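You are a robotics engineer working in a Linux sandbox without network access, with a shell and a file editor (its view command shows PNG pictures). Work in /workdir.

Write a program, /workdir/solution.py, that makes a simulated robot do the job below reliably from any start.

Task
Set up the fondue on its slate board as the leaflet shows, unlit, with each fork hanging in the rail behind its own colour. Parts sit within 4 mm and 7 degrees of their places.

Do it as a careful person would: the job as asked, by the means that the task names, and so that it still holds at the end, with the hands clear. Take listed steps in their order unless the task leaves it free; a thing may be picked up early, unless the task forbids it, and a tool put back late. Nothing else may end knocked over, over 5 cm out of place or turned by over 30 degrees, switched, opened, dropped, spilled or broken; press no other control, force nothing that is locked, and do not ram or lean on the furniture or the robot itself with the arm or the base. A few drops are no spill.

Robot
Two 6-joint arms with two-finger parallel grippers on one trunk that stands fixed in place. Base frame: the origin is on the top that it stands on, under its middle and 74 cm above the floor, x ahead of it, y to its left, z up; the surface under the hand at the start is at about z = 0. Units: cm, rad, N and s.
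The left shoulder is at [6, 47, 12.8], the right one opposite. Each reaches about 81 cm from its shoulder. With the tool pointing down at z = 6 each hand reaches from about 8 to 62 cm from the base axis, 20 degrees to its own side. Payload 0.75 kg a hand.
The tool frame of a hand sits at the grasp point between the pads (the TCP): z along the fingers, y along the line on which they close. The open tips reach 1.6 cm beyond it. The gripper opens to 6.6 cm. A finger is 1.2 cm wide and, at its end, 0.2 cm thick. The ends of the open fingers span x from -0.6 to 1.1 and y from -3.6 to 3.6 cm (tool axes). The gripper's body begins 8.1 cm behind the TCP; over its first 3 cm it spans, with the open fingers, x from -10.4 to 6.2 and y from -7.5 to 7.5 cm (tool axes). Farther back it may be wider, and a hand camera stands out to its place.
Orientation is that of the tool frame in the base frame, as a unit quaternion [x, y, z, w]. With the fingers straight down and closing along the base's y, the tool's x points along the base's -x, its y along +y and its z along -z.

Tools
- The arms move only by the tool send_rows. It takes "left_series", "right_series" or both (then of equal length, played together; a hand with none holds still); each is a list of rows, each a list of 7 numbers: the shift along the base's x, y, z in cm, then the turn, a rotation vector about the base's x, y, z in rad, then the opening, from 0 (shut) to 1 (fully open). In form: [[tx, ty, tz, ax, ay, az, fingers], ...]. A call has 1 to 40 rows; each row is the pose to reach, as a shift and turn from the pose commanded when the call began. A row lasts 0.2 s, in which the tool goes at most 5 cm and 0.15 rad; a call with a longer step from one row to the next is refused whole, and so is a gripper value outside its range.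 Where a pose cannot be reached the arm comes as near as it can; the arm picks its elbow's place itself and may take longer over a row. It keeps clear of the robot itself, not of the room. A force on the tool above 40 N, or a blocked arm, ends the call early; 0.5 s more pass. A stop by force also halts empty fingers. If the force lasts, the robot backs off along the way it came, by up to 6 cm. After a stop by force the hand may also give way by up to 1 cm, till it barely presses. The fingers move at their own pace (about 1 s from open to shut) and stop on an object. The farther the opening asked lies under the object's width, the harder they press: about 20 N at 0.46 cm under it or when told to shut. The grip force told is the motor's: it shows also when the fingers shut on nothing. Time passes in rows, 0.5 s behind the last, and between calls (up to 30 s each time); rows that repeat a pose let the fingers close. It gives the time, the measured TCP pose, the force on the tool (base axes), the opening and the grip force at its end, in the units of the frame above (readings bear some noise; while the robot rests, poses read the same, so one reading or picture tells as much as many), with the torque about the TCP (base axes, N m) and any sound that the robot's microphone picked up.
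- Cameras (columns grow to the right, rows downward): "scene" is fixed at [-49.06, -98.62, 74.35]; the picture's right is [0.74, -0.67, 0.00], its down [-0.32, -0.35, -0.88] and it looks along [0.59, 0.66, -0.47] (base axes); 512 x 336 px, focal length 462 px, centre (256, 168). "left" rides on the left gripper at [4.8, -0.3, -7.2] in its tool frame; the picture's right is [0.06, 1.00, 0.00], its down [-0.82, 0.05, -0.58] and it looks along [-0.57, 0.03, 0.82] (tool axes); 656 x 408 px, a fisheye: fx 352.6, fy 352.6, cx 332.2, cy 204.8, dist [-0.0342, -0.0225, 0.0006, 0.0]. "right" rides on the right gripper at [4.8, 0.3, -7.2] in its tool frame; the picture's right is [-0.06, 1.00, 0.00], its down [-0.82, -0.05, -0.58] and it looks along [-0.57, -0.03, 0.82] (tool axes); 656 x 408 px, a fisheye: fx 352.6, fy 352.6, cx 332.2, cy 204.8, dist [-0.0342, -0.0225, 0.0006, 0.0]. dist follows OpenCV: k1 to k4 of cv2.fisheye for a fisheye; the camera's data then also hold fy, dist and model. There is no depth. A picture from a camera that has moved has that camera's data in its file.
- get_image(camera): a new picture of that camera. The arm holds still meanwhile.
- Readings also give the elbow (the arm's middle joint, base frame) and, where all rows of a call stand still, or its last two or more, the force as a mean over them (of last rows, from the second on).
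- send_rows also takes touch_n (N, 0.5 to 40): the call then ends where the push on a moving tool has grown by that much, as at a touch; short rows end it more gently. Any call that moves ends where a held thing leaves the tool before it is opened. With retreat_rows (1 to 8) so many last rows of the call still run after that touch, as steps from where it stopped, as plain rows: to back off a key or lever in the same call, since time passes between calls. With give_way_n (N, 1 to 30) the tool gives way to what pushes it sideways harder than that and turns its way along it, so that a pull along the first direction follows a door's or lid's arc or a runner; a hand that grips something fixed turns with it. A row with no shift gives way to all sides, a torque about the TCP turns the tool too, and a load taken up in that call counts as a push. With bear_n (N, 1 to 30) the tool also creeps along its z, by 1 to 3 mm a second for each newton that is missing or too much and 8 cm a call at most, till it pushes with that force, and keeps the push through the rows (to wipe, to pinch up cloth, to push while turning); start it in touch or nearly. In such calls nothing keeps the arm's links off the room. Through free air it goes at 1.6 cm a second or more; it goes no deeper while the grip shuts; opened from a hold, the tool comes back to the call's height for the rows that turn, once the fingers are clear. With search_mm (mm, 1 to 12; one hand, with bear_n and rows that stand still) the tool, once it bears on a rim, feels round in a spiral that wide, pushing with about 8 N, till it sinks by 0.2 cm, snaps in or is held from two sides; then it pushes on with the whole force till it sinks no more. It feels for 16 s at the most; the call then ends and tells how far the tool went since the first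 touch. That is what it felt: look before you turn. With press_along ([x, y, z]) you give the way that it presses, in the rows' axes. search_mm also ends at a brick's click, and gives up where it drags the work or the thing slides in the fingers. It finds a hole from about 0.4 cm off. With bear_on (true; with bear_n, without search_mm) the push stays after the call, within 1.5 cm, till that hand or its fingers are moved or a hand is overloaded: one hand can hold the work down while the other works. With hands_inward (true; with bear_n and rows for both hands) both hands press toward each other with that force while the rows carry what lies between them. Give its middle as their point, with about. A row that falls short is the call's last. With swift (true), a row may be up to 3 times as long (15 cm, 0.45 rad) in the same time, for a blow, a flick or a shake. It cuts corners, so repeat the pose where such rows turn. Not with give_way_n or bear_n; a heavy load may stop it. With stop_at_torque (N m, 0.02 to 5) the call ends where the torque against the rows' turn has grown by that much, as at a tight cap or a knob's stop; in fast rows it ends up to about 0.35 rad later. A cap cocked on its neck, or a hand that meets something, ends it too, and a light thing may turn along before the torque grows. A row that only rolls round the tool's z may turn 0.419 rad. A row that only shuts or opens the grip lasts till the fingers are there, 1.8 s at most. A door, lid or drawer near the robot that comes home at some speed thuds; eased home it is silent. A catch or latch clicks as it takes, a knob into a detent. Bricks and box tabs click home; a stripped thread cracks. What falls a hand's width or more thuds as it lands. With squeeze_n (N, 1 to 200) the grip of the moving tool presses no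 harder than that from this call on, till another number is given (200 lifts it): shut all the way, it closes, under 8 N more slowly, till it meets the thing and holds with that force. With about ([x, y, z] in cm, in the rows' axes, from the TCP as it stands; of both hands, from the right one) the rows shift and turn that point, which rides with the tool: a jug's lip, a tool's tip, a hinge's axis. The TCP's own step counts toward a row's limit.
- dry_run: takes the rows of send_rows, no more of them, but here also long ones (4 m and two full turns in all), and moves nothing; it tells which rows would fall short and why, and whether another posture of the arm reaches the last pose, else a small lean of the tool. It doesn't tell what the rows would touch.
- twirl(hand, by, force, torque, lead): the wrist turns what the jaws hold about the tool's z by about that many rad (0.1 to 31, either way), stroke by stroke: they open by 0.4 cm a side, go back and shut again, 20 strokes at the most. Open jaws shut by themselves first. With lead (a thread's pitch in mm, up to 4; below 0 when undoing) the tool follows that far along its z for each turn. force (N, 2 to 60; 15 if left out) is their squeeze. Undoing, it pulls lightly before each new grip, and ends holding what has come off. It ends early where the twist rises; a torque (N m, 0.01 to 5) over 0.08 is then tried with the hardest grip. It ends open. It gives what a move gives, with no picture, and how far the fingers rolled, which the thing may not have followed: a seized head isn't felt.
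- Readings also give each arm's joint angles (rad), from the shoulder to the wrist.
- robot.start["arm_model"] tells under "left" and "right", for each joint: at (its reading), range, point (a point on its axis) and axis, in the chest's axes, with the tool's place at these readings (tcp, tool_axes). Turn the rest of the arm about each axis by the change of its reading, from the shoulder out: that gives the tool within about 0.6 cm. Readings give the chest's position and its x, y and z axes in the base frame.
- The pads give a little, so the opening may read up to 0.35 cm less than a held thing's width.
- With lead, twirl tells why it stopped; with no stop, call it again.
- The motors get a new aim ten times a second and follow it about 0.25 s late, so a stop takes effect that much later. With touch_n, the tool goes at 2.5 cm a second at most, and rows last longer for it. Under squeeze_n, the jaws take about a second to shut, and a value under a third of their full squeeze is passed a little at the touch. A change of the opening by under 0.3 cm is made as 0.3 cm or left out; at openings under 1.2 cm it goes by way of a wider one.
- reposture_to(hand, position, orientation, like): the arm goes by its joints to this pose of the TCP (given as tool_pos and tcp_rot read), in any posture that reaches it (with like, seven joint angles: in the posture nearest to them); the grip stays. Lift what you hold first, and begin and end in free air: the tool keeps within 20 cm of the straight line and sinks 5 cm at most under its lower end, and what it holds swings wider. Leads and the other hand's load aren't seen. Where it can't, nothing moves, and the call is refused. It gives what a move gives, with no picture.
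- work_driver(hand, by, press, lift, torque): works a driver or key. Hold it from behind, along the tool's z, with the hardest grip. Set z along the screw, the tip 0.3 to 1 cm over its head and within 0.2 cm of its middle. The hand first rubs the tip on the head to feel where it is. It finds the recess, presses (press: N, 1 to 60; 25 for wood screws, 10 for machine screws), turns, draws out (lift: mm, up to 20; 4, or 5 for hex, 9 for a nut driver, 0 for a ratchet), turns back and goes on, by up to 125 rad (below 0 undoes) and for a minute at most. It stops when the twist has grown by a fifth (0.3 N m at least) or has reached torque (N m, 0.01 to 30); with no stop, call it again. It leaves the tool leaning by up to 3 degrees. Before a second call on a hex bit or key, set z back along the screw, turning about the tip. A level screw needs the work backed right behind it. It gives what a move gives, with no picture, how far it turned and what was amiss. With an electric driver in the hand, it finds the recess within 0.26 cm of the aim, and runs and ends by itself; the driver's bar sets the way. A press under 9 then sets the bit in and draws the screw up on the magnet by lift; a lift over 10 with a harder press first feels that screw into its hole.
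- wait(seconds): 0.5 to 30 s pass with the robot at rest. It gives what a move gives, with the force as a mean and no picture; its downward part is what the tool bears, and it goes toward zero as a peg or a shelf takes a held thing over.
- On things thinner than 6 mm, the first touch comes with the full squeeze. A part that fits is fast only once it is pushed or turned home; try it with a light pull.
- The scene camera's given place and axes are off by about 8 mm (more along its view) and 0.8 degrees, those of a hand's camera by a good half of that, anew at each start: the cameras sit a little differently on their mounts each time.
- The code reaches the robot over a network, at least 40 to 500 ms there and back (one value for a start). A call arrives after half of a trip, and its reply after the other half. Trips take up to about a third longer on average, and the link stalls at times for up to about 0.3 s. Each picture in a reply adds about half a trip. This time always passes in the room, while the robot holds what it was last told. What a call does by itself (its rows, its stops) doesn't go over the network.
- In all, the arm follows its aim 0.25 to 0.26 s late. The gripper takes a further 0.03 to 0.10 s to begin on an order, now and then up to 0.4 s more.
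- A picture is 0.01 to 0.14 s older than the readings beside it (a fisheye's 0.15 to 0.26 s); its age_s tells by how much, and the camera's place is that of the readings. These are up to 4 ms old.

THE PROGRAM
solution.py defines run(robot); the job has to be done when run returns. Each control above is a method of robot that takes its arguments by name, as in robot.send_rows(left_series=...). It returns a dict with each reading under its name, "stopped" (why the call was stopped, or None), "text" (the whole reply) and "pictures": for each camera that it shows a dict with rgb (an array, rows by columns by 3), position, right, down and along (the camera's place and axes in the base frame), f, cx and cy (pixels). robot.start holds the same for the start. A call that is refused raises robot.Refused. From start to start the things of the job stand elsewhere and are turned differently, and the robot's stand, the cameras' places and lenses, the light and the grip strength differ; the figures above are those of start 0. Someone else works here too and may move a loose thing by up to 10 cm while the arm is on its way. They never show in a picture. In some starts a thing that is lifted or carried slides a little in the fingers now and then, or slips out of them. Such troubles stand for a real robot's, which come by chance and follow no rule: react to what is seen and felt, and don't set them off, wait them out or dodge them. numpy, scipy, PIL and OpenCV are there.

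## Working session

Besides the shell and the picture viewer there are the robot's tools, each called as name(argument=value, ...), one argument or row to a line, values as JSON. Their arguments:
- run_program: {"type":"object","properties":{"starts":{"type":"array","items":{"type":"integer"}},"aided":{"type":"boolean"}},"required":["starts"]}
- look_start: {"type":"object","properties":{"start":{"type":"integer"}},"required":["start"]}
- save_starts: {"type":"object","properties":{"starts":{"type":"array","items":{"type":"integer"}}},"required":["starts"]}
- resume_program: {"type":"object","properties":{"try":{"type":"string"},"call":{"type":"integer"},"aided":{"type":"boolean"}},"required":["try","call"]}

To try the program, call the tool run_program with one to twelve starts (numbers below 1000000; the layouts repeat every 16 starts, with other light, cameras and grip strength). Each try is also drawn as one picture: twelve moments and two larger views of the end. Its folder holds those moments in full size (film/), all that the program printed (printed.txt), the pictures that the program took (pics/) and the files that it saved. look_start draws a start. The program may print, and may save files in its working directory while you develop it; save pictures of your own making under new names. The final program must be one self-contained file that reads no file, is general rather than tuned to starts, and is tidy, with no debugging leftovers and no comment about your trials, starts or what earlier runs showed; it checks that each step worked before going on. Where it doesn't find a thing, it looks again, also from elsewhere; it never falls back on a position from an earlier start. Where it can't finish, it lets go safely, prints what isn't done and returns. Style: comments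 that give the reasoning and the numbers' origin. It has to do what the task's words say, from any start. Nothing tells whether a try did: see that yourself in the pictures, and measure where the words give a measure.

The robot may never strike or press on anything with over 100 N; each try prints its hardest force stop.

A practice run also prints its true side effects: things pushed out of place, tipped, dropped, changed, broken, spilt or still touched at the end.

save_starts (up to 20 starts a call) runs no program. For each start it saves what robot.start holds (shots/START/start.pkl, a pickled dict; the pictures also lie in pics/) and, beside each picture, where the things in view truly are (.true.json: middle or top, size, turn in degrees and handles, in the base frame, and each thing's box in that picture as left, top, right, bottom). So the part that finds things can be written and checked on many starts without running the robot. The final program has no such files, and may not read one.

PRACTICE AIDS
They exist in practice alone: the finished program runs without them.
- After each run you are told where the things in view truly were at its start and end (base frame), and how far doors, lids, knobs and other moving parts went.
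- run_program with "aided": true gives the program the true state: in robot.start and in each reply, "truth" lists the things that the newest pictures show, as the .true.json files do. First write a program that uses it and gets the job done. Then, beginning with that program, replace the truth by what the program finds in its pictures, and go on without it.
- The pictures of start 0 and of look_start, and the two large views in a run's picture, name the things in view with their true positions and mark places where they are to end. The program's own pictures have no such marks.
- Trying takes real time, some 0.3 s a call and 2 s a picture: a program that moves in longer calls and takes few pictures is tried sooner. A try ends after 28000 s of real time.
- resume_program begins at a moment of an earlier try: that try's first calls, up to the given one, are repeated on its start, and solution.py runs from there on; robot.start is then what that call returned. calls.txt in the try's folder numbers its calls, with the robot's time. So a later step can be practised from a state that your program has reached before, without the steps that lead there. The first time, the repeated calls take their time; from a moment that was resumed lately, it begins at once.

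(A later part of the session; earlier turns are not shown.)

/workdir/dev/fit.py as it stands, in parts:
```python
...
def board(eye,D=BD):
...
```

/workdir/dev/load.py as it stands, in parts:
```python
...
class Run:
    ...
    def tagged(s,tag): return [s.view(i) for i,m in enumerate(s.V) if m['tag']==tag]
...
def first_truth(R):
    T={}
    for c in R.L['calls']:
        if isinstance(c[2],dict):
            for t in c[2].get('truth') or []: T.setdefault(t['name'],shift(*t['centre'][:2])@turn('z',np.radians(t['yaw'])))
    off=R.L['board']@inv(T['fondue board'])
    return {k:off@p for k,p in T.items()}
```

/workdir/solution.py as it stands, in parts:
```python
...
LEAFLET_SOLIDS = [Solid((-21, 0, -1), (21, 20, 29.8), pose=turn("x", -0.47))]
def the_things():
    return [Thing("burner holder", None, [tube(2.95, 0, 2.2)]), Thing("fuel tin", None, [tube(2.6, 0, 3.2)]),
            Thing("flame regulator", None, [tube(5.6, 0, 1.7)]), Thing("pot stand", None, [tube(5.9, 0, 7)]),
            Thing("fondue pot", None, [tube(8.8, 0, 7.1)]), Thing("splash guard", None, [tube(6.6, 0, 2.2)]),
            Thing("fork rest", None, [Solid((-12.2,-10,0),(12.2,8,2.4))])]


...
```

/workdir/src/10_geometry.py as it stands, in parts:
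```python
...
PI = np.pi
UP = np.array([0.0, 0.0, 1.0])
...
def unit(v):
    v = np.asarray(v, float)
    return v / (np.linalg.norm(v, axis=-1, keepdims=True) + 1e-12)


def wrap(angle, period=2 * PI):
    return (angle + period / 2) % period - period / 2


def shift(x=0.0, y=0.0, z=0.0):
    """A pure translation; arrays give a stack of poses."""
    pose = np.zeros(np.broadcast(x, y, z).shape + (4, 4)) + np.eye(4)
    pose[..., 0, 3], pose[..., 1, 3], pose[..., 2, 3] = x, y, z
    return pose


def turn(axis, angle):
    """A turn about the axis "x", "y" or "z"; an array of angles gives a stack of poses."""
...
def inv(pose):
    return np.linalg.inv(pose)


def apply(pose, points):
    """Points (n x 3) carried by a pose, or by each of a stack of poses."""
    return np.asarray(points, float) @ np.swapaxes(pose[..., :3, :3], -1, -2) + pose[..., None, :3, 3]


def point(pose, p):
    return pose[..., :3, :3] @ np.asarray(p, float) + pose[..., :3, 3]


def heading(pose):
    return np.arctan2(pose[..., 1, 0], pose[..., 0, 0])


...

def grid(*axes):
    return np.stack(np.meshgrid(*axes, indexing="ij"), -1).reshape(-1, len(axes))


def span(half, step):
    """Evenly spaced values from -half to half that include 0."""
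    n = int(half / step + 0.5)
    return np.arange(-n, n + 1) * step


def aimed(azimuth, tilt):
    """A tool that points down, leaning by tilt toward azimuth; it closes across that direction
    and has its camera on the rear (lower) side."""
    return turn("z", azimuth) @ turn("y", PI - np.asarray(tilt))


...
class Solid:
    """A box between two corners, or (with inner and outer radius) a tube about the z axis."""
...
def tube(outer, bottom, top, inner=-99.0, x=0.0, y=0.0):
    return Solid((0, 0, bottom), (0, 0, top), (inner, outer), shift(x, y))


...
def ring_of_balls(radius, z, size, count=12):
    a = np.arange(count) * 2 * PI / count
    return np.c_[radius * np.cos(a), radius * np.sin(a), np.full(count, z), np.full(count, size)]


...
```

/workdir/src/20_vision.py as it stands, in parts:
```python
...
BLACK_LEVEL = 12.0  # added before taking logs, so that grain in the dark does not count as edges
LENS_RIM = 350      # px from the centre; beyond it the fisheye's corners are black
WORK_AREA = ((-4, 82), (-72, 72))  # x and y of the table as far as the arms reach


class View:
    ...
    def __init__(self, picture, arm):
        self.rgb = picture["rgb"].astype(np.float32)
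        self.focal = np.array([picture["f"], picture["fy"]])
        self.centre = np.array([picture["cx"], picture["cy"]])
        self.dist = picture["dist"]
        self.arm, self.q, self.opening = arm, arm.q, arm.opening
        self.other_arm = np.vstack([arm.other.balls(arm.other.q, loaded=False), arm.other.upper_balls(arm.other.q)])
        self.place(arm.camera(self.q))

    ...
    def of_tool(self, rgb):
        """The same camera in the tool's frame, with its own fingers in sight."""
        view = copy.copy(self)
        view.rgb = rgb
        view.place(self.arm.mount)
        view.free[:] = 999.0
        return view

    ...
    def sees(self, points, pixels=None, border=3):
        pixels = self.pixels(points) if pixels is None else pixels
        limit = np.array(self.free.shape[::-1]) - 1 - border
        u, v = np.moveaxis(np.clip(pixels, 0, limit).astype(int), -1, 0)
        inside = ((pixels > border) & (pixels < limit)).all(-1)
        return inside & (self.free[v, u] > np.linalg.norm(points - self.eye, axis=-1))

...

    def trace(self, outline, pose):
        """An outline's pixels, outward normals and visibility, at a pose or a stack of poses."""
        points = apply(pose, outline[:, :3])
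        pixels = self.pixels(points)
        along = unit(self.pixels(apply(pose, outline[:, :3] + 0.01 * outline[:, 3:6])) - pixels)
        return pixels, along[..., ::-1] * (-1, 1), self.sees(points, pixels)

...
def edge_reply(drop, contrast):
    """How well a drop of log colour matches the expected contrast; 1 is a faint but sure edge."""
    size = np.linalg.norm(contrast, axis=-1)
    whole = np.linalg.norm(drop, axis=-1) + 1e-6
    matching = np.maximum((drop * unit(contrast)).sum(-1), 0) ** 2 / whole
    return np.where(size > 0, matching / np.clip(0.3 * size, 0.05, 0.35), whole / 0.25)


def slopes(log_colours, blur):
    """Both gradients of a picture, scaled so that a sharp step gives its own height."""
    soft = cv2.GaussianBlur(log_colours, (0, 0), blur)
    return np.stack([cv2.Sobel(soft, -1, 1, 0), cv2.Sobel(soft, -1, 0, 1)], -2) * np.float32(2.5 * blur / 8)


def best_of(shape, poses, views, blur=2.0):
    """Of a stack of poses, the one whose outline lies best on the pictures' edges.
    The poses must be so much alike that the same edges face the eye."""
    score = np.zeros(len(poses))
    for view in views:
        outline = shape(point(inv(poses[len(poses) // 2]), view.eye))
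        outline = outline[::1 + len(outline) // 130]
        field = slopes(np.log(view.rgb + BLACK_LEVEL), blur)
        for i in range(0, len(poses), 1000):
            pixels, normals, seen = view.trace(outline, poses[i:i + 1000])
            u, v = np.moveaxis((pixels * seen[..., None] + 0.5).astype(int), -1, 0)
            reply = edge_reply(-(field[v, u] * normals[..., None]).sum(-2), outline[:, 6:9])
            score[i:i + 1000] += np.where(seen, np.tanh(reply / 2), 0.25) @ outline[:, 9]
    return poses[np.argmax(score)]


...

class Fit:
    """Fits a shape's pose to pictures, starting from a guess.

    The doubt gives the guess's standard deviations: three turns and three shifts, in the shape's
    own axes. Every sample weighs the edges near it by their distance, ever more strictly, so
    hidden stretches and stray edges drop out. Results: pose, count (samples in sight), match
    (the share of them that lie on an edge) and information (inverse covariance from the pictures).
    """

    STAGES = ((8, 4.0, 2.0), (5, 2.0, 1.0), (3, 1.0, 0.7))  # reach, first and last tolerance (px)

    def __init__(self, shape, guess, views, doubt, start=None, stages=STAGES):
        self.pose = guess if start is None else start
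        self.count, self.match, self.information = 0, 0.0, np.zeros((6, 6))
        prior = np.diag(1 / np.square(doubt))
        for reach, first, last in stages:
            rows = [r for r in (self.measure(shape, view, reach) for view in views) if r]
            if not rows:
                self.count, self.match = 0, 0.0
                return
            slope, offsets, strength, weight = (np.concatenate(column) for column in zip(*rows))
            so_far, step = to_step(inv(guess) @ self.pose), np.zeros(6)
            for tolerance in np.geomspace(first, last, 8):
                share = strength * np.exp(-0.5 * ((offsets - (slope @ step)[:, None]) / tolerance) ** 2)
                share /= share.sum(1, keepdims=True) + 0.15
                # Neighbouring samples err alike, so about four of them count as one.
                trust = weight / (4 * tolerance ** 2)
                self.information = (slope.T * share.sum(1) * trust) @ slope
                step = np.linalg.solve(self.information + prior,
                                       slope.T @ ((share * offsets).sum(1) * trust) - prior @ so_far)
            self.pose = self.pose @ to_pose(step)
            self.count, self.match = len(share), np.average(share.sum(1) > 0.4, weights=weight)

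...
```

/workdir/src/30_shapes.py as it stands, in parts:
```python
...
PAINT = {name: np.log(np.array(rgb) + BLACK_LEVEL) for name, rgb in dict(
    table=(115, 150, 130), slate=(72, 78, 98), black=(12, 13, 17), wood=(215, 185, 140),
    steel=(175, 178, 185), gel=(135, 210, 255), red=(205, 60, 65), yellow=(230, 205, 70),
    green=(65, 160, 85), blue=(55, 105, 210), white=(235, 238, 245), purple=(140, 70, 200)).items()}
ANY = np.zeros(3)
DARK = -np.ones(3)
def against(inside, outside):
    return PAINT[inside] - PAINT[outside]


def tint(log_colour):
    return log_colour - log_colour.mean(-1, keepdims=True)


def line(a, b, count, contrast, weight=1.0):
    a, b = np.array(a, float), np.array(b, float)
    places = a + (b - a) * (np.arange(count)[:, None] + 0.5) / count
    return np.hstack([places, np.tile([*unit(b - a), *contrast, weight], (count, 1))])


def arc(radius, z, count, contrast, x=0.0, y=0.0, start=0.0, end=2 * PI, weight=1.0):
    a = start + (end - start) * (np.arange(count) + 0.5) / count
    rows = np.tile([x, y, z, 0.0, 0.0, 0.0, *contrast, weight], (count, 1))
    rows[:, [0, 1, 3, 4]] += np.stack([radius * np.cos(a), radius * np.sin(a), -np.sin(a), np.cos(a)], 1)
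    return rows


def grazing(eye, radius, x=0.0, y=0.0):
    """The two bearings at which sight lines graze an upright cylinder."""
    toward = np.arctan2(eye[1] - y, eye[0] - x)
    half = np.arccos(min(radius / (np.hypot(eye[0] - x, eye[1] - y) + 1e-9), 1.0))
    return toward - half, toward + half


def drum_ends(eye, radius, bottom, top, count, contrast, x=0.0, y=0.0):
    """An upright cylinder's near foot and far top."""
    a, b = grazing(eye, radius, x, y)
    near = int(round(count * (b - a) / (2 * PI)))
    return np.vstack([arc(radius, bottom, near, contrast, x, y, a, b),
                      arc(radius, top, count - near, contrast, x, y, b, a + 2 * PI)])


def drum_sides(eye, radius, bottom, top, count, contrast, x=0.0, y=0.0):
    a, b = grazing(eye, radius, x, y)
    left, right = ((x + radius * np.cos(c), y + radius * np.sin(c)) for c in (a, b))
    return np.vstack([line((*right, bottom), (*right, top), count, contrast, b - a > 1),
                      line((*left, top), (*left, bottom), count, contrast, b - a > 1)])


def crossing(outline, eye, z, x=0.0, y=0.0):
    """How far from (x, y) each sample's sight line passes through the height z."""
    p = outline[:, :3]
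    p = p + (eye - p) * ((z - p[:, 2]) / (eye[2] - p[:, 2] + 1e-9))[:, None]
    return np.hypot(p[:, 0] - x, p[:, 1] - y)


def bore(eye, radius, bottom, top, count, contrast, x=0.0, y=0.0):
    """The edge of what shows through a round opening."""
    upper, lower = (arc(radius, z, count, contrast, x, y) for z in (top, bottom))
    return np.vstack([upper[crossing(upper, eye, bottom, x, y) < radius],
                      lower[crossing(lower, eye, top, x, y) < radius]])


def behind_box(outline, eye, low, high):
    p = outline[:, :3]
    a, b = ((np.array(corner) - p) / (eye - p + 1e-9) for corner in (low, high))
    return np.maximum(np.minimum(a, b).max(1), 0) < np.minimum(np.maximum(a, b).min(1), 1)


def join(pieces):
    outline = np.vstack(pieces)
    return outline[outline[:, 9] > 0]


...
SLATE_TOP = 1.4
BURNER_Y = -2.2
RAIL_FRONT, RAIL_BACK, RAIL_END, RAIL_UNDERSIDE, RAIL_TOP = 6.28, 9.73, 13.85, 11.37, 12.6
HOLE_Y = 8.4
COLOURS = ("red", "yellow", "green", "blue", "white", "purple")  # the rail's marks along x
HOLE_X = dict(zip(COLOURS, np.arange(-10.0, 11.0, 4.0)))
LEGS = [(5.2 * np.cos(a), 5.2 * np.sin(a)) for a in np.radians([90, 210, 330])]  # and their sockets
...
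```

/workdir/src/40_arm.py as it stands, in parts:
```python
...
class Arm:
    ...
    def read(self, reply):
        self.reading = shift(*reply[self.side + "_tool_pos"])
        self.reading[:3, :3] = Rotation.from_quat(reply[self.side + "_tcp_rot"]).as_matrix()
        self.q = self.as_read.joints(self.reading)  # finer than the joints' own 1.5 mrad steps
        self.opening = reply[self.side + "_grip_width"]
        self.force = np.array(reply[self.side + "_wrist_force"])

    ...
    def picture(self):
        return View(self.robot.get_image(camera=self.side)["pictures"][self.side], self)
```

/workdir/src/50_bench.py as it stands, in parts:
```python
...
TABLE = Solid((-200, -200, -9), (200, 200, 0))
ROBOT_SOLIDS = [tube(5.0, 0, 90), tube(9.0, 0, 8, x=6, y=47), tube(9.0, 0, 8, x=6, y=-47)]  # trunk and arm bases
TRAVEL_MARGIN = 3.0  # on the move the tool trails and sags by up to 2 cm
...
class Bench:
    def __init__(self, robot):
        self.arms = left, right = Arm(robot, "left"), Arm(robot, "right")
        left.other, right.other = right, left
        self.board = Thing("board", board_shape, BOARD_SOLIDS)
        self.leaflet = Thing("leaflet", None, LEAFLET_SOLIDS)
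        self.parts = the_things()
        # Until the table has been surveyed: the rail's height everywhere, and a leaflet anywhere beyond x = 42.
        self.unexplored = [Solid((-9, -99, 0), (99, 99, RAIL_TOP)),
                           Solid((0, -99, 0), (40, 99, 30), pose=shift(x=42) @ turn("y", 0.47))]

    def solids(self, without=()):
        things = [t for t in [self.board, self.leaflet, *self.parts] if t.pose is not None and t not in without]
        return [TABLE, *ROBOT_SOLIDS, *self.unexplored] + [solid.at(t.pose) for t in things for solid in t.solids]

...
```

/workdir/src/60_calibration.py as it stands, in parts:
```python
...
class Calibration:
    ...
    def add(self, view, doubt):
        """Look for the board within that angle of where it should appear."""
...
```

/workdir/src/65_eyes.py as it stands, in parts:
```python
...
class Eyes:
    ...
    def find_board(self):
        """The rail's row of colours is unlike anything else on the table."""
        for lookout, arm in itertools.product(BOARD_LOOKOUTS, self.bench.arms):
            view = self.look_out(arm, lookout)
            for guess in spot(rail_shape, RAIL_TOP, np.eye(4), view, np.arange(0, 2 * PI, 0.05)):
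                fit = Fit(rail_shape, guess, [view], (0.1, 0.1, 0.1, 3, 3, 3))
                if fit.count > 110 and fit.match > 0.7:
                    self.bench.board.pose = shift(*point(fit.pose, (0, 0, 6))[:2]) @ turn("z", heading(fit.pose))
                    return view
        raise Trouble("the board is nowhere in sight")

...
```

View /workdir/tmp/a.png

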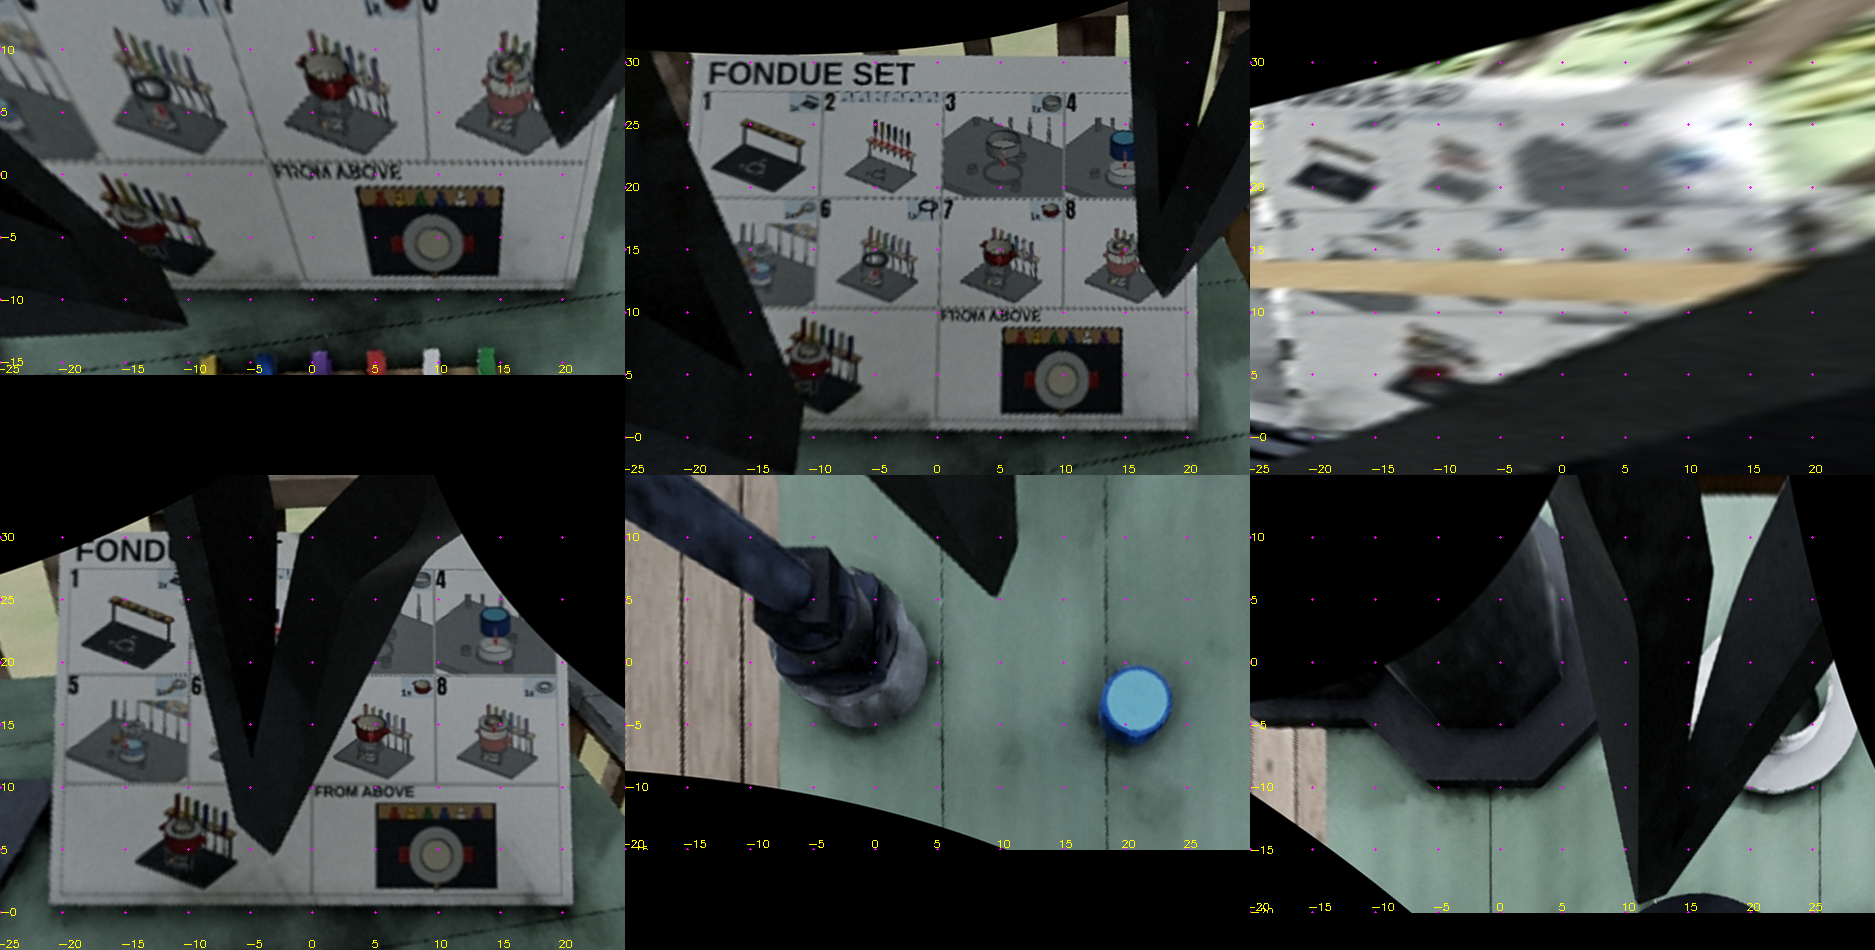

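```bash
cd /workdir && python3 - <<'E'
p='src/20_vision.py'; s=open(p).read()
old=s[s.index('def best_of('):]
new='''def scores(shape, poses, views, blur=2.0):
    """How well the outline lies on the pictures' edges (0 to 1), for each of a stack of poses.
    The poses must be so much alike that the same edges face the eye."""
    score = np.zeros(len(poses))
    for view in views:
        outline = shape(point(inv(poses[len(poses) // 2]), view.eye))
        outline = outline[::1 + len(outline) // 130]
        field = view.slopes(blur)
        for i in range(0, len(poses), 1000):
            pixels, normals, seen = view.trace(outline, poses[i:i + 1000])
            u, v = np.moveaxis((pixels * seen[..., None] + 0.5).astype(int), -1, 0)
            reply = edge_reply(-(field[v, u] * normals[..., None]).sum(-2), outline[:, 6:9])
            score[i:i + 1000] += np.where(seen, np.tanh(reply / 2), 0.25) @ outline[:, 9] / (outline[:, 9].sum() + 1)
    return score / len(views)


def best_of(shape, poses, views, blur=2.0):
    return poses[np.argmax(scores(shape, poses, views, blur))]


def flat_slopes(views, level):
    """The pictures laid flat at one height and blended, as gradients over the work area.
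    Near and steep views count most; edges at other heights do not line up, and fade."""
    xs, ys = (np.arange(*limits, CELL) for limits in WORK_AREA)
    field, total = np.zeros((len(xs), len(ys), 2, 3), np.float32), np.zeros((len(xs), len(ys)), np.float32)
    for view in views:
        height = view.eye[2] - level
        rows, columns = (np.flatnonzero(abs(axis - c) < 1.6 * height) for axis, c in zip((xs, ys), view.eye))
        if min(len(rows), len(columns)) > 8:
            points = grid(xs[rows], ys[columns], [level]).reshape(len(rows), len(columns), 3)
            colours, seen = view.colours(points)
            weight = cv2.erode(seen.astype(np.uint8), np.ones((5, 5))) * (30 * height / ((points - view.eye) ** 2).sum(-1)) ** 3
            field[np.ix_(rows, columns)] += slopes(colours, 1.0) * weight[..., None, None]
            total[np.ix_(rows, columns)] += weight
    window = np.ix_(total.any(1), total.any(0))
    return xs[total.any(1)], ys[total.any(0)], (field / (total + 1e-12)[..., None, None])[window], total[window] > 0


def spot(shape, lying, level, headings, flat, count=3):
    """Likely poses of a shape anywhere on the table, given how it lies (its pose at the origin).
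    Its edges at that level are slid over the flat picture in every heading."""
    xs, ys, field, seen = flat
    if not seen.any():
        return []
    outline = shape(point(inv(lying), (0.01, 0.01, 500)))
    places, along = apply(lying, outline[:, :3]), outline[:, 3:6] @ lying[:3, :3].T
    chosen = np.flatnonzero((abs(places[:, 2] - level) < 0.65) & (abs(along[:, 2]) < 0.5))
    chosen = chosen[::1 + len(chosen) // 80]
    pad, replies = int(np.hypot(*places[chosen, :2].T).max() / CELL) + 2, {}
    energy = (field ** 2).sum((-1, -2)) + np.float32(1e-6)
    best, best_heading = np.zeros(seen.shape, np.float32), np.zeros(seen.shape)
    for angle in headings:
        total = np.zeros_like(best)
        for i, (u, v, _) in zip(chosen, np.rint(apply(turn("z", angle), places[chosen]) / CELL).astype(int) + pad):
            way = int(np.rint((angle + np.arctan2(along[i, 1], along[i, 0])) * 8 / PI)) % 16 * PI / 8
            key = (way, *outline[i, 6:9])
            if key not in replies:
                drop = field[..., 0, :] * np.float32(np.cos(way)) - field[..., 1, :] * np.float32(np.sin(way))
                reply = np.tanh(edge_reply(drop, outline[i, 6:9]) / 2) * dot(drop, drop) / energy  # if it runs this way
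                replies[key] = np.pad(np.where(seen, reply, 0.1).astype(np.float32), pad)
            total += replies[key][u:u + len(xs), v:v + len(ys)]
        best_heading[total > best] = angle
        best = np.maximum(best, total)
    peaks = np.argwhere((best == cv2.dilate(best, np.ones((13, 13)))) & (best > 0.15 * len(chosen)))
    peaks = sorted(map(tuple, peaks), key=lambda p: -best[p])[:count]
    return [shift(xs[i], ys[j]) @ turn("z", best_heading[i, j]) @ lying for i, j in peaks]


'''+old[old.index('class Fit:'):]
new=new.replace('''three turns and three shifts, in the shape's
    own axes. Every sample''','''three turns and three shifts, in the world's
    or the given axes. Every sample''')
new=new.replace("start=None, stages=STAGES):","start=None, axes=np.eye(4), stages=STAGES):")
new=new.replace("        prior = np.diag(1 / np.square(doubt))\n","        scaled = np.kron(np.eye(2), axes[:3, :3].T @ guess[:3, :3]) / np.array(doubt)[:, None]\n        prior = scaled.T @ scaled\n")
s=s.replace(old,new)
s=s.replace('''    size = np.linalg.norm(contrast, axis=-1)
    whole = np.linalg.norm(drop, axis=-1) + 1e-6
    matching = np.maximum((drop * unit(contrast)).sum(-1), 0) ** 2 / whole
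''','''    size = np.linalg.norm(contrast, axis=-1).astype(drop.dtype)
    whole = np.sqrt(dot(drop, drop)) + 1e-6
    matching = np.maximum(dot(drop, unit(contrast).astype(drop.dtype)), 0) ** 2 / whole
''')
s=s.replace('''as far as the arms reach
''','''as far as the arms reach
CELL = 0.25                        # of the pictures that are laid flat on it
''')
s=s.replace('''        self.rgb = picture["rgb"].astype(np.float32)
''','''        self.rgb, self.fields = picture["rgb"].astype(np.float32), {}
''')
s=s.replace("        view.rgb = rgb\n","        view.rgb, view.fields = rgb, {}\n")
s=s.replace('''    def trace(self''','''    def slopes(self, blur):
        if blur not in self.fields:
            self.fields[blur] = slopes(np.log(self.rgb + BLACK_LEVEL), blur)
        return self.fields[blur]

    def trace(self''')
open(p,'w').write(s)

p='src/10_geometry.py'; s=open(p).read()
s=s.replace('''def wrap(''','''def dot(a, b):
    return np.einsum("...i,...i", a, b)


def wrap(''')
s=s.replace('''def grid(''','''def swivelled(pose, angle):
    """A pose turned about the vertical through its origin."""
    return shift(*pose[:3, 3]) @ turn("z", angle) @ shift(*-pose[:3, 3]) @ pose


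def grid(''')
open(p,'w').write(s)

p='src/30_shapes.py'; s=open(p).read()
s=s.replace("table=(115, 150, 130)","table=(112, 134, 124)")
s=s.replace('''def behind_box(''','''def block(eye, low, high, contrast, spacing=0.35, rounding=0.1, weight=1.0):
    """A box's silhouette: the edges between a face that shows and one that does not."""
    middle, half = np.add(low, high) / 2, np.subtract(high, low) / 2 - rounding
    pieces = [np.zeros((0, 10))]
    faces = [(normal, (eye - middle) @ normal > abs(half @ normal)) for normal in np.vstack([np.eye(3), -np.eye(3)])]
    for (front, shows), (side, side_shows) in itertools.product(faces, faces):
        if shows and not side_shows and front @ side == 0:
            along, centre = np.cross(front, side), middle + (front + side) * half
            centre = centre + rounding * unit(np.cross(along, eye - centre))
            count = max(2, int(2 * abs(half @ along) / spacing))
            pieces.append(line(centre - along * half, centre + along * half, count, contrast, weight))
    return np.vstack(pieces)


def behind_box(''')
open(p,'w').write(s)
E
cat > src/35_things.py <<'E'
# The parts. A part's frame has its origin in the middle of its foot, and z up its axis.

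def holder_shape(eye):
    return join([arc(2.95, 2.19, 64, ANY), arc(2.66, 2.07, 48, ANY), drum_sides(eye, 2.95, 0.3, 2.0, 5, ANY)])


def tin_shape(eye):
    blue = tint(PAINT["blue"])
    return join([arc(2.21, 3.2, 64, against("gel", "blue")), drum_ends(eye, 2.56, 0.1, 3.15, 40, blue),
                 drum_sides(eye, 2.58, 0.3, 3.0, 8, blue)])


def regulator_shape(eye):
    """A cap with a flame hole and twelve air holes; its handle points along x."""
    vents = [arc(0.18, 1.25, 4, DARK, 2.1 * np.cos(a), 2.1 * np.sin(a), weight=0.5) for a in np.arange(12) * PI / 6]
    return join([arc(2.95, 1.25, 48, ANY, start=0.2, end=2 * PI - 0.2), arc(1.22, 1.24, 28, DARK), *vents,
                 line((3.1, -0.42, 1.25), (4.9, -0.42, 1.25), 4, ANY), line((4.9, 0.42, 1.25), (3.1, 0.42, 1.25), 4, ANY),
                 block(eye, (5.05, -0.62, 0.6), (8.25, 0.62, 1.7), tint(against("wood", "table")), 0.25, 0.2)])


def stand_shape(eye):
    legs = join([drum_sides(eye, 0.4, 0.3, 6.0, 14, DARK, x, y) for x, y in LEGS]
                + [arc(0.35, 0.05, 3, DARK, x, y, *grazing(eye, 0.4, x, y)) for x, y in LEGS])
    lower, upper = crossing(legs, eye, 6.25), crossing(legs, eye, 7.0)
    hidden = (np.maximum(lower, upper) > 4.1) & (np.minimum(lower, upper) < 6.0)
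    return join([drum_ends(eye, 5.89, 6.25, 7.0, 72, DARK), bore(eye, 4.2, 6.25, 6.9, 56, -DARK), legs[~hidden]])


def pot_shape(eye):
    """Red outside and pale inside; its lugs point along x."""
    red = tint(PAINT["red"])
    lugs = join([block(eye, (a, -1.72, 5.2), (b, 1.72, 6.2), red, 0.25, 0.25) for a, b in ((5.9, 8.8), (-8.8, -5.9))])
    lugs = lugs[(abs(lugs[:, 0]) > 6.5) & (crossing(lugs, eye, 7.1) > 6.4)]
    return join([arc(6.09, 7.08, 80, against("white", "red")), drum_ends(eye, 6.32, 1.75, 7.08, 56, red),
                 drum_sides(eye, 6.35, 2.2, 5.0, 8, red), lugs])


def guard_shape(eye):
    """A flat ring with a collar standing on its inner edge."""
    rim = arc(6.6, 1.0, 80, ANY)
    return join([rim[crossing(rim, eye, 2.2) > 4.0], arc(3.56, 2.2, 56, DARK)])


FORK_TIP, HANDLE_END = -10.0, 7.0  # a fork's origin is its handle's foot; its two tines spread along x


def fork_shape(colour):
    paint = -DARK if colour == "white" else tint(PAINT[colour])

    def shape(eye):
        across = unit(np.cross(UP, eye))
        tines = 0.06 * across + (0.26 * np.sign(across[0]), 0, 0)
        return join([block(eye, (-0.6, -0.6, 0), (0.6, 0.6, HANDLE_END), paint, 0.25),
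                     drum_sides(eye, 0.37, -0.95, -0.3, 2, ANY), drum_sides(eye, 0.15, -7.2, -1.7, 14, ANY),
                     line(tines - 9.7 * UP, tines - 8.0 * UP, 6, ANY), line(-tines - 8.0 * UP, -tines - 9.7 * UP, 6, ANY)])
    return shape


def rest_shape(eye):
    return block(eye, (-12.2, -6.2, 0), (12.2, 6.2, 0.6), tint(against("wood", "table")), 0.7)


LEAFLET_FACE = shift(z=0.5) @ turn("x", PI / 3)  # from the middle of its lower edge, leaning back along y


def leaflet_shape(eye):
    """The sheet's edges, and those of the dark plan view that is printed on it."""
    pieces = []
    for corners, counts, contrast in (([(-21, 25), (-21, 0), (21, 0), (21, 25)], (16, 48, 16), (0.6, 0.45, 0.55)),
                                      ([(5.2, 7), (5.2, 1.4), (15, 1.4), (15, 7)], (8, 10, 8), DARK)):
        corners = apply(LEAFLET_FACE, np.c_[corners, np.zeros(4)])
        pieces += [line(a, b, n, contrast) for a, b, n in zip(corners, corners[1:], counts)]
    return join(pieces)


# ---------------------------------------------------------------------------------------------
# The things: how each is known, how it is gripped, and where it belongs
# ---------------------------------------------------------------------------------------------

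PINCH = np.array([0.39, 0.0, 1.0])  # in the tool's frame: the middle of the fingertips' last square centimetre
TIP_HALF = 0.53                     # from there to the tips' end and sides


class Thing:
    """Level is the height of its top edges, period the turn after which it looks the same (0 if
    it is round), and patches are a paint's name with points on its top that show this paint."""

    def __init__(self, name, shape, solids, level=0.0, period=2 * PI, patches=None):
        self.name, self.shape, self.solids = name, shape, solids
        self.level, self.period, self.patches = level, period, patches
        self.headings = np.arange(0, period, 0.08) if period else [0.0]
        self.lyings = [np.eye(4)]
        self.pose = None


class Part(Thing):
    """A thing to be put on the board. Its seat is its pose there and depth how far it sinks into
    that seat. Grips are tool poses in its frame, with their tilts; width is what they close on."""

    keep_level = True
    nose = np.eye(4)  # the end that enters the seat first

    def __init__(self, name, shape, solids, balls, seat, depth, grips, width, opening, **looks):
        super().__init__(name, shape, solids, **looks)
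        self.balls, self.seat, self.depth = np.vstack(balls), seat, depth
        (self.grips, self.tilts), self.width, self.opening = grips, width, opening
        self.lyings = [np.eye(4), shift(z=SLATE_TOP)]


def round_grips(radius, lowest):
    """Grips all round a part that close along a radius, on a wall or (radius 0) on the whole
    part, with the tips reaching down to a given height. The hand leans where it must, to reach."""
    bearing, side, tilt = grid(np.arange(0, 2 * PI, PI / 12), np.unique([-radius, radius]), np.radians(np.arange(0, 55, 6))).T
    height = lowest + TIP_HALF * (np.cos(tilt) + np.sin(tilt))
    return turn("z", bearing) @ shift(0, side, height) @ aimed(0.0, tilt) @ shift(*-PINCH), tilt


class Fork(Part):
    keep_level = False
    nose = shift(z=FORK_TIP)

    def __init__(self, colour):
        # The fingers close on two faces of the square handle, best at right angles to it.
        face, height, tilt = grid(np.arange(4) * PI / 2, (2.8, 4.0, 5.8), np.radians(np.arange(0, 105, 10))).T
        grips = turn("z", face) @ shift(z=height) @ aimed(0.0, tilt) @ shift(*-PINCH) @ shift(z=0.25)
        super().__init__(colour + " fork", fork_shape(colour),
                         [Solid((-0.6, -0.6, 0), (0.6, 0.6, HANDLE_END)), tube(0.3, FORK_TIP, 0)],
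                         [(0, 0, z, 0.7 if z > 0 else 0.4) for z in np.linspace(FORK_TIP + 0.4, HANDLE_END - 0.5, 12)],
                         shift(HOLE_X[colour], HOLE_Y, RAIL_TOP), -FORK_TIP, (grips, abs(tilt - PI / 2) + 0.2 * (height - 2.8)),
                         1.2, 3.0, period=PI, patches=(colour, [(0, 0, z) for z in (1, 2, 3, 4, 5, 6)]))
        self.headings = np.arange(0, 2 * PI, 0.08)
        self.lyings = [shift(z=z) @ turn("x", PI / 2) for z in (1.8, 0.6)]  # on the rest or the slate, or on the table


def the_parts():
    """The parts in the leaflet's order."""
    def burner(z, angle=0.0):
        return shift(0, BURNER_Y, z) @ turn("z", angle)

    def spots(paint, radius, z):
        return paint, ring_of_balls(radius, z, 0)[:, :3]

    return [
        *map(Fork, COLOURS),
        Part("burner holder", holder_shape, [tube(2.95, 0, 2.2, 2.65)], [ring_of_balls(1.9, 1.1, 1.2, 8)],
             burner(SLATE_TOP), 0.5, round_grips(0, 0.7), 5.9, 6.6, level=2.15, period=0, patches=spots("steel", 1.8, 2.2)),
        Part("fuel tin", tin_shape, [tube(2.6, 0, 3.2)], [ring_of_balls(1.2, 1.6, 1.7, 6)],
             burner(1.7), 1.9, round_grips(0, 1.9), 5.15, 6.6, level=3.2, period=0, patches=spots("gel", 1.2, 3.2)),
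        Part("flame regulator", regulator_shape, [tube(2.95, 0, 1.25), Solid((2.9, -0.62, 0.6), (8.25, 0.62, 1.7))],
             [ring_of_balls(2.3, 0.6, 0.75), [(x, 0, 1.1, 0.75) for x in (4, 5.8, 7.6)]],
             burner(3.9, -PI / 2), 1.0, round_grips(0, 0.25), 5.9, 6.6, level=1.25, patches=spots("steel", 1.6, 1.25)),
        Part("pot stand", stand_shape, [tube(5.9, 6.25, 7.0, 4.2), *(tube(0.4, 0, 6.3, x=x, y=y) for x, y in LEGS)],
             [ring_of_balls(5.05, 6.6, 0.9, 16), [(x, y, z, 0.5) for x, y in LEGS for z in (0.5, 2.5, 4.5)]],
             burner(SLATE_TOP), 1.1, round_grips(5.05, 5.6), 1.7, 3.8, level=6.8, period=2 * PI / 3),
        Part("fondue pot", pot_shape, [tube(6.35, 1.5, 7.1, 6.08), tube(6.2, 1.3, 2), Solid((6.2, -1.72, 5.2), (8.8, 1.72, 6.2)),
                                       Solid((-8.8, -1.72, 5.2), (-6.2, 1.72, 6.2))],
             [ring_of_balls(5.2, 6.0, 1.3, 14), ring_of_balls(5.2, 2.8, 1.3, 14), ring_of_balls(3.2, 1.0, 1.0, 8),
              [(x, y, 5.7, 1.0) for x in (-8, 8) for y in (-1, 1)]],
             burner(7.0), 1.4, round_grips(6.22, 4.7), 0.27, 3.0, level=7.1, period=PI),
        Part("splash guard", guard_shape, [tube(6.6, 0.6, 1.0, 3.56), tube(3.9, 0.7, 2.2, 3.56)],
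             [ring_of_balls(5.9, 0.7, 0.75, 20)],
             burner(13.4), 0.7, round_grips(3.73, 1.2), 0.33, 2.8, level=1.6, period=0, patches=spots("steel", 5.4, 1.0)),
    ]


E
python3 - <<'E'
p='/workdir/src/50_bench.py'; s=open(p).read()
s=s.replace('''        self.leaflet = Thing("leaflet", None, LEAFLET_SOLIDS)
        self.parts = the_things()
''','''        self.rest = Thing("fork rest", rest_shape, level=0.5, period=PI, patches=("wood", grid(span(8.4, 4.2), (-2, 2), [0.6])),
                          solids=[Solid((-12.2, -6.2, 0), (12.2, 6.2, 0.6)),
                                  *(Solid((-12.2, y - 0.5, 0), (12.2, y + 0.5, 1.3)) for y in (-5.2, 5.2))])
        self.leaflet = Thing("leaflet", leaflet_shape, [Solid((-21, -1, -15), (21, 30, 0), pose=LEAFLET_FACE)], level=0.5,
                             patches=("steel", apply(LEAFLET_FACE, grid((-18, -3, 2, 18), (3, 7), [0]))))
        self.leaflet.headings = span(0.7, 0.02) - PI / 2  # it faces the reader
        self.parts = the_parts()
        self.things = [self.board, self.rest, self.leaflet, *self.parts]
''')
s=s.replace("for t in [self.board, self.leaflet, *self.parts] if","for t in self.things if")
s=s.replace('''ROBOT_SOLIDS = [tube(5.0, 0, 90), tube(9.0, 0, 8, x=6, y=47), tube(9.0, 0, 8, x=6, y=-47)]  # trunk and arm bases''',
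'''ROBOT_SOLIDS = [tube(4.8, 0, 90),  # the trunk, and each arm's foot plate and column
                *(tube(radius, 0, top, x=6, y=y) for radius, top in ((10.8, 1.2), (6.5, 9)) for y in (47, -47))]''')
s=s.replace('turn("y", 0.47)','turn("y", PI / 6)')
open(p,'w').write(s)
p='/workdir/src/65_eyes.py'; s=open(p).read()
s=s.replace("spot(rail_shape, RAIL_TOP, np.eye(4), view, np.arange(0, 2 * PI, 0.05))","spot(rail_shape, np.eye(4), RAIL_TOP, np.arange(0, 2 * PI, 0.05), flat_slopes([view], RAIL_TOP))")
s=s.rstrip()+'''

    def paint_share(self, thing, pose, views):
        """The share of a thing's patches that are nearer in tint to its own paint than to any other."""
        if not thing.patches:
            return 1.0
        paint, places = thing.patches
        found = [view.colours(apply(pose, places)[None]) for view in views]
        tints = tint(np.vstack([colours[seen] for colours, seen in found]))
        if not len(tints):
            return 0.0
        # Gloss and shade change a paint's saturation more than its hue, so strong tints are levelled.
        levelled = lambda t: t / (np.linalg.norm(t, axis=-1, keepdims=True) + 0.15)
        own = levelled(tint(PAINT[paint]))
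        rivals = [r for r in levelled(tint(np.array(list(PAINT.values())))) if np.linalg.norm(r - own) > 0.28]
        apart = np.linalg.norm(levelled(tints)[:, None] - np.array([own, *rivals]), axis=-1)
        return np.mean(apart.argmin(1) == 0)

    def fit_near(self, thing, views, guess, reach, twist):
        """Fit a resting thing within that distance and turn of a guess."""
        steps = span(reach, max(0.12, reach / 10))
        stacks = [shift(*grid(steps, steps).T) @ swivelled(guess, a) for a in span(twist if thing.period else 0, 0.06)]
        rated = np.array([scores(thing.shape, poses, views) for poses in stacks])
        start = np.concatenate(stacks)[rated.argmax()]
        return Fit(thing.shape, start, views, (0.01, 0.01, 0.1 if thing.period else 1e-4, 0.5, 0.5, 0.15), stages=Fit.STAGES[1:])

    def search(self, thing, views, flats):
        """Look for a thing anywhere in these pictures. Returns the best fit, if it is a good one."""
        for lying in thing.lyings:
            level, fits = round(thing.level + lying[2, 3], 2), []
            if level not in flats:
                flats[level] = flat_slopes(views, level)
            for guess in spot(thing.shape, lying, level, thing.headings, flats[level], 4):
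                edges = apply(guess, thing.shape(point(inv(guess), (0, 0, 500)))[:, :3])
                merit = [view.sees(edges).mean() / np.linalg.norm(view.eye - edges.mean(0)) for view in views]
                near = [views[i] for i in np.argsort(merit)[::-1][:2]]
                if thing.period and not isinstance(thing, Fork):  # legs and lugs lie below the level that was searched
                    turns = [swivelled(guess, a) for a in np.arange(0, thing.period, 0.06)]
                    guess = max(turns, key=lambda pose: scores(thing.shape, pose[None], near)[0])
                fit = self.fit_near(thing, near, guess, 5.0 if thing is self.bench.leaflet else 0.4, 0.06)
                fit.paint = self.paint_share(thing, fit.pose, near)
                fits.append(fit)
            if fits:
                return fits
        return []


'''
open(p,'w').write(s)
E
cat > dev/t_find.py <<'E'
exec(open('dev/load.py').read())
for d in sys.argv[1:]:
    R=Run(d); V=R.tagged('survey'); T=first_truth(R); E=Eyes(R.bench); flats={}
    T['flame regulator']=T['flame regulator']@shift(x=-2.65); T['leaflet']=T['leaflet']@shift(y=-9.65)
    for c,x in zip(('yellow','blue','purple','red','white','green'),np.arange(-10.5,11,4.2)): T[c+' fork']=T['fork rest']@shift(x,.2,1.8)@turn('z',PI)@turn('x',PI/2)
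    print(d)
    for t in R.bench.things[1:]:
        t0=time.time(); F=E.search(t,V,flats)
        print(f'  {t.name[:12]:12} {time.time()-t0:.1f}s',end=' ')
        for f in F:
            e=(f.pose-T[t.name])[:3,3]; ok=np.linalg.norm(e)<1.5
            print((f'<{e} {np.degrees(wrap(heading(f.pose)-heading(T[t.name]),t.period if t.period and "fork"!=t.name[-4:] else 2*PI)) if t.period else 0:.1f}> ' if ok else '')+f'{f.count}/{f.match:.2f}/{f.paint:.1f}',end='  ')
        print()
E
OMP_NUM_THREADS=1 python3 dev/t_find.py runs/008_start0 runs/008_start9
```

```text
runs/008_start0
  fork rest    1.5s <[-0.35 -0.06  0.27] 0.5> 179/0.60/1.0  180/0.26/0.4  190/0.32/0.6  195/0.25/0.2  
  leaflet      1.6s <[-0.55 -0.41 -0.53] -0.2> 178/0.60/1.0  200/0.47/0.0  206/0.42/0.0  174/0.43/0.0  
  red fork     1.4s 110/0.62/0.0  228/0.34/0.0  162/0.43/0.0  158/0.43/0.0  
  yellow fork  0.9s 110/0.62/0.0  164/0.19/1.0  162/0.42/1.0  158/0.41/0.2  
  green fork   0.8s 110/0.60/0.0  158/0.43/0.0  162/0.43/0.0  188/0.21/0.0  
  blue fork    0.9s 109/0.61/0.0  <[-0.41 -0.07  0.09] 0.1> 228/0.79/1.0  158/0.42/0.0  162/0.42/0.0  
  white fork   0.9s 217/0.36/1.0  228/0.59/0.0  228/0.65/0.0  217/0.61/0.0  
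  purple fork  0.9s 110/0.60/0.0  158/0.43/0.0  162/0.42/0.0  188/0.21/0.0  
  burner holde 0.7s 244/0.57/0.7  244/0.84/0.0  244/0.66/0.0  244/0.68/1.0  
  fuel tin     0.9s <[-0.01  0.09  0.43] 0.0> 240/0.90/1.0  240/0.35/0.0  240/0.28/0.0  240/0.23/0.0  
  flame regula 3.2s <[-0.1   0.3  -0.21] 1.0> 328/0.79/1.0  328/0.32/0.2  328/0.32/0.2  328/0.37/0.1  
  pot stand    1.4s <[ 0.19 -0.05 -0.27] -0.6> 332/0.95/1.0  338/0.21/1.0  337/0.23/1.0  297/0.21/1.0  
  fondue pot   1.9s <[-0.1  -0.03  0.17] -1.9> 363/0.62/1.0  354/0.10/1.0  405/0.12/1.0  331/0.07/1.0  
  splash guard 0.8s <[-0.01  0.13 -0.06] 0.0> 257/0.98/1.0  231/0.50/0.1  272/0.36/0.5  272/0.29/0.5  
runs/008_start9
  fork rest    1.4s <[-0.18 -0.12  0.07] 0.4> 196/0.63/0.9  173/0.41/0.2  194/0.43/0.5  212/0.27/0.5  
  leaflet      1.2s <[-0.47 -0.15 -0.08] 0.5> 136/0.93/0.5  182/0.42/0.0  174/0.45/0.0  192/0.40/0.0  
  red fork     1.4s 224/0.44/0.0  228/0.19/0.0  160/0.21/0.0  228/0.42/0.0  
  yellow fork  0.9s 226/0.37/0.9  228/0.21/1.0  160/0.21/0.0  228/0.40/0.8  
  green fork   0.9s 228/0.20/0.0  160/0.21/0.0  175/0.34/0.0  221/0.32/0.0  
  blue fork    0.9s <[-0.03  0.06 -0.06] 0.2> 228/0.83/1.0  228/0.20/0.0  215/0.26/0.0  160/0.21/0.0  
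  white fork   0.9s 228/0.62/0.0  228/0.60/0.0  228/0.55/0.0  219/0.63/1.0  
  purple fork  0.9s 228/0.20/0.0  160/0.21/0.0  175/0.33/0.0  220/0.31/0.0  
  burner holde 0.8s 244/0.95/0.0  244/0.64/0.0  244/0.63/0.0  244/0.66/0.2  
  fuel tin     0.9s <[-0.02 -0.25 -0.12] 0.0> 240/0.95/1.0  240/0.32/0.0  215/0.21/0.0  240/0.12/0.0  
  flame regula 2.9s <[-0.08 -0.07  0.35] 0.3> 328/0.84/0.9  328/0.30/0.2  274/0.31/0.2  328/0.33/0.0  
  pot stand    1.2s <[-0.27 -0.03 -0.  ] 0.7> 341/0.87/1.0  330/0.19/1.0  288/0.32/1.0  369/0.26/1.0  
  fondue pot   1.7s <[-0.21  0.02  0.11] -3.2> 387/0.58/1.0  345/0.12/1.0  410/0.11/1.0  404/0.08/1.0  
  splash guard 0.8s <[-0.38  0.15 -0.1 ] 0.0> 253/0.97/1.0  240/0.52/0.0  256/0.34/0.5  263/0.35/0.6  
```

```bash
cd /workdir && python3 - <<'E'
p='src/20_vision.py'; s=open(p).read()
s=s.replace('''    whole = np.sqrt(dot(drop, drop)) + 1e-6
''','''    tint_only = (size > 0) & (abs(contrast.sum(-1)) < 1e-6)  # then brightness, which the background sets, counts little
    drop = drop - (tint_only * dot(drop, np.full(3, 0.28, drop.dtype)))[..., None]
    whole = np.sqrt(dot(drop, drop)) + 1e-6
''')
s=s.replace("& (abs(along[:, 2]) < 0.5))","& (abs(along[:, 2]) < 0.5) & outline[:, 6:9].any(1))")
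open(p,'w').write(s)
p='src/35_things.py'; s=open(p).read()
s=s.replace('''    return join([arc(2.95, 2.19, 64, ANY), arc(2.66''','''    """A steel cup. From afar its thin rim blurs, and only its grey on the table's green tells it."""
    rim = ANY if eye[2] < 100 else tint(against("steel", "table"))
    return join([arc(2.95, 2.19, 64, rim), arc(2.66''')
s=s.replace('blue = tint(','blue = 0.6 * tint(').replace('red = tint(','red = 0.6 * tint(').replace('else tint(PAINT[colour])','else 0.5 * tint(PAINT[colour])')
s=s.replace('paint = -DARK if colour == "white"','paint = (0.6, 0.7, 1.0) if colour == "white"')
open(p,'w').write(s)
E
OMP_NUM_THREADS=1 python3 dev/t_find.py runs/008_start0 runs/008_start9 > tmp/o1 & OMP_NUM_THREADS=1 python3 dev/t_find.py runs/008_start8 runs/008_start13 > tmp/o2; wait; cat tmp/o1 tmp/o2 | grep -E "fork|holde|leaf|runs"
```

```text
runs/008_start0
  fork rest    1.6s <[-0.4  -0.04  0.04] -0.2> 179/0.67/1.0  190/0.42/0.6  181/0.33/0.4  142/0.29/1.0  
  leaflet      1.5s <[-0.55 -0.41 -0.53] -0.2> 178/0.60/1.0  200/0.47/0.0  206/0.42/0.0  174/0.43/0.0  
  red fork     1.6s <[-0.31  0.03 -0.08] -0.3> 228/0.71/1.0  228/0.41/1.0  228/0.48/0.0  188/0.68/0.0  
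  yellow fork  1.0s 228/0.38/1.0  <[-0.38  0.    0.03] 0.7> 228/0.77/1.0  197/0.43/1.0  228/0.48/1.0  
  green fork   0.9s 228/0.53/1.0  <[-0.68 -0.07 -0.03] 0.5> 215/0.77/1.0  228/0.32/0.0  228/0.32/0.0  
  blue fork    0.9s <[-0.45 -0.08  0.17] 0.1> 228/0.95/1.0  228/0.58/1.0  228/0.71/0.0  211/0.72/0.0  
  white fork   0.9s 226/0.62/1.0  <[-0.63 -0.02 -0.2 ] 0.0> 228/0.94/1.0  217/0.41/1.0  216/0.36/0.9  
  purple fork  0.8s <[-0.5  -0.05  0.12] -0.0> 226/0.88/1.0  228/0.50/1.0  228/0.76/0.0  228/0.70/0.0  
  burner holde 0.7s 244/0.47/0.2  <[0.04 0.23 0.42] 0.0> 243/0.88/0.9  244/0.53/0.0  244/0.38/0.0  
runs/008_start9
  fork rest    1.7s <[-0.18 -0.06  0.17] 0.4> 195/0.71/1.0  173/0.49/0.3  194/0.47/0.5  155/0.42/0.6  
  leaflet      1.6s <[-0.47 -0.15 -0.08] 0.5> 136/0.93/0.5  182/0.42/0.0  174/0.45/0.0  192/0.40/0.0  
  red fork     1.4s <[ 0.03  0.19 -0.18] 0.6> 228/0.80/1.0  228/0.53/1.0  228/0.28/0.0  227/0.42/0.0  
  yellow fork  0.8s <[-0.02 -0.01 -0.03] 0.3> 228/0.86/1.0  228/0.58/1.0  228/0.26/1.0  228/0.21/1.0  
  green fork   0.7s 228/0.51/1.0  <[-0.08  0.09 -0.15] 0.2> 228/0.86/1.0  228/0.28/0.0  228/0.22/0.0  
  blue fork    0.9s 228/0.53/1.0  <[ 0.01  0.11 -0.19] 0.3> 228/0.88/1.0  228/0.48/0.0  228/0.81/0.0  
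  white fork   0.7s <[ 0.    0.12 -0.18] 0.9> 228/0.77/1.0  225/0.44/1.0  228/0.58/0.0  221/0.60/0.0  
  purple fork  0.6s 228/0.58/1.0  <[-0.11  0.02  0.03] 0.4> 228/0.92/1.0  228/0.45/0.0  228/0.72/0.0  
  burner holde 0.8s 244/0.51/0.0  <[ 0.01 -0.3  -0.13] 0.0> 244/0.94/1.0  244/0.45/0.0  244/0.55/0.1  
runs/008_start8
  fork rest    1.5s <[ 0.3  -0.04  0.05] -0.2> 188/0.72/1.0  194/0.36/0.4  192/0.51/0.5  151/0.30/1.0  
  leaflet      1.7s <[ 0.3   0.15 -0.07] -0.2> 170/0.98/1.0  205/0.43/0.0  205/0.45/0.0  206/0.37/0.0  
  red fork     1.2s <[0.41 0.   0.2 ] 0.8> 228/0.86/1.0  228/0.67/1.0  228/0.50/0.0  228/0.47/0.0  
  yellow fork  0.8s 228/0.58/1.0  <[ 0.15 -0.38  0.21] 0.7> 228/0.75/1.0  217/0.21/1.0  228/0.33/0.8  
  green fork   0.8s <[ 0.23 -0.07 -0.07] -0.6> 228/0.88/1.0  228/0.54/1.0  228/0.39/0.0  221/0.33/0.0  
  blue fork    0.8s <[ 0.14 -0.09  0.28] 0.7> 227/0.85/1.0  228/0.59/1.0  228/0.49/0.0  228/0.64/0.0  
  white fork   0.8s <[ 0.45 -0.06  0.41] -0.4> 220/0.95/1.0  228/0.71/1.0  228/0.60/0.0  228/0.58/1.0  
  purple fork  0.7s <[ 0.3  -0.15  0.13] -0.9> 220/0.85/1.0  228/0.52/1.0  228/0.47/0.0  227/0.75/0.0  
  burner holde 0.9s 244/0.56/0.1  <[-0.03  0.09 -0.02] 0.0> 244/0.95/1.0  244/0.64/1.0  244/0.53/0.0  
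runs/008_start13
  fork rest    1.6s <[-0.18 -0.    0.05] 0.3> 209/0.68/1.0  208/0.43/0.6  209/0.38/0.3  195/0.37/0.5  
  leaflet      1.6s <[-0.29  0.04 -0.08] -0.5> 179/0.99/1.0  155/0.52/0.0  178/0.37/0.1  179/0.41/0.0  
  red fork     1.4s 218/0.52/1.0  <[ 0.04  0.17 -0.14] 0.2> 228/0.78/1.0  203/0.44/0.0  206/0.52/0.0  
  yellow fork  0.8s <[-0.21  0.16 -0.03] 0.8> 218/0.89/1.0  228/0.49/1.0  228/0.25/1.0  208/0.42/0.8  
  green fork   0.6s 228/0.58/1.0  <[-0.16  0.02  0.06] -0.5> 228/0.89/1.0  228/0.28/0.0  228/0.26/0.0  
  blue fork    0.6s <[-0.19  0.15 -0.19] 0.3> 220/0.90/1.0  228/0.57/1.0  228/0.82/0.0  228/0.50/0.0  
  white fork   0.6s 228/0.65/1.0  <[-0.19  0.07 -0.02] 0.2> 225/0.94/1.0  228/0.46/1.0  228/0.48/1.0  
  purple fork  0.7s <[ 0.03  0.23 -0.18] 0.5> 228/0.93/1.0  228/0.57/1.0  228/0.48/0.0  218/0.80/0.0  
  burner holde 0.8s 244/0.48/0.2  <[0.04 0.13 0.05] 0.0> 244/0.94/0.9  244/0.50/0.0  244/0.61/1.0  
```

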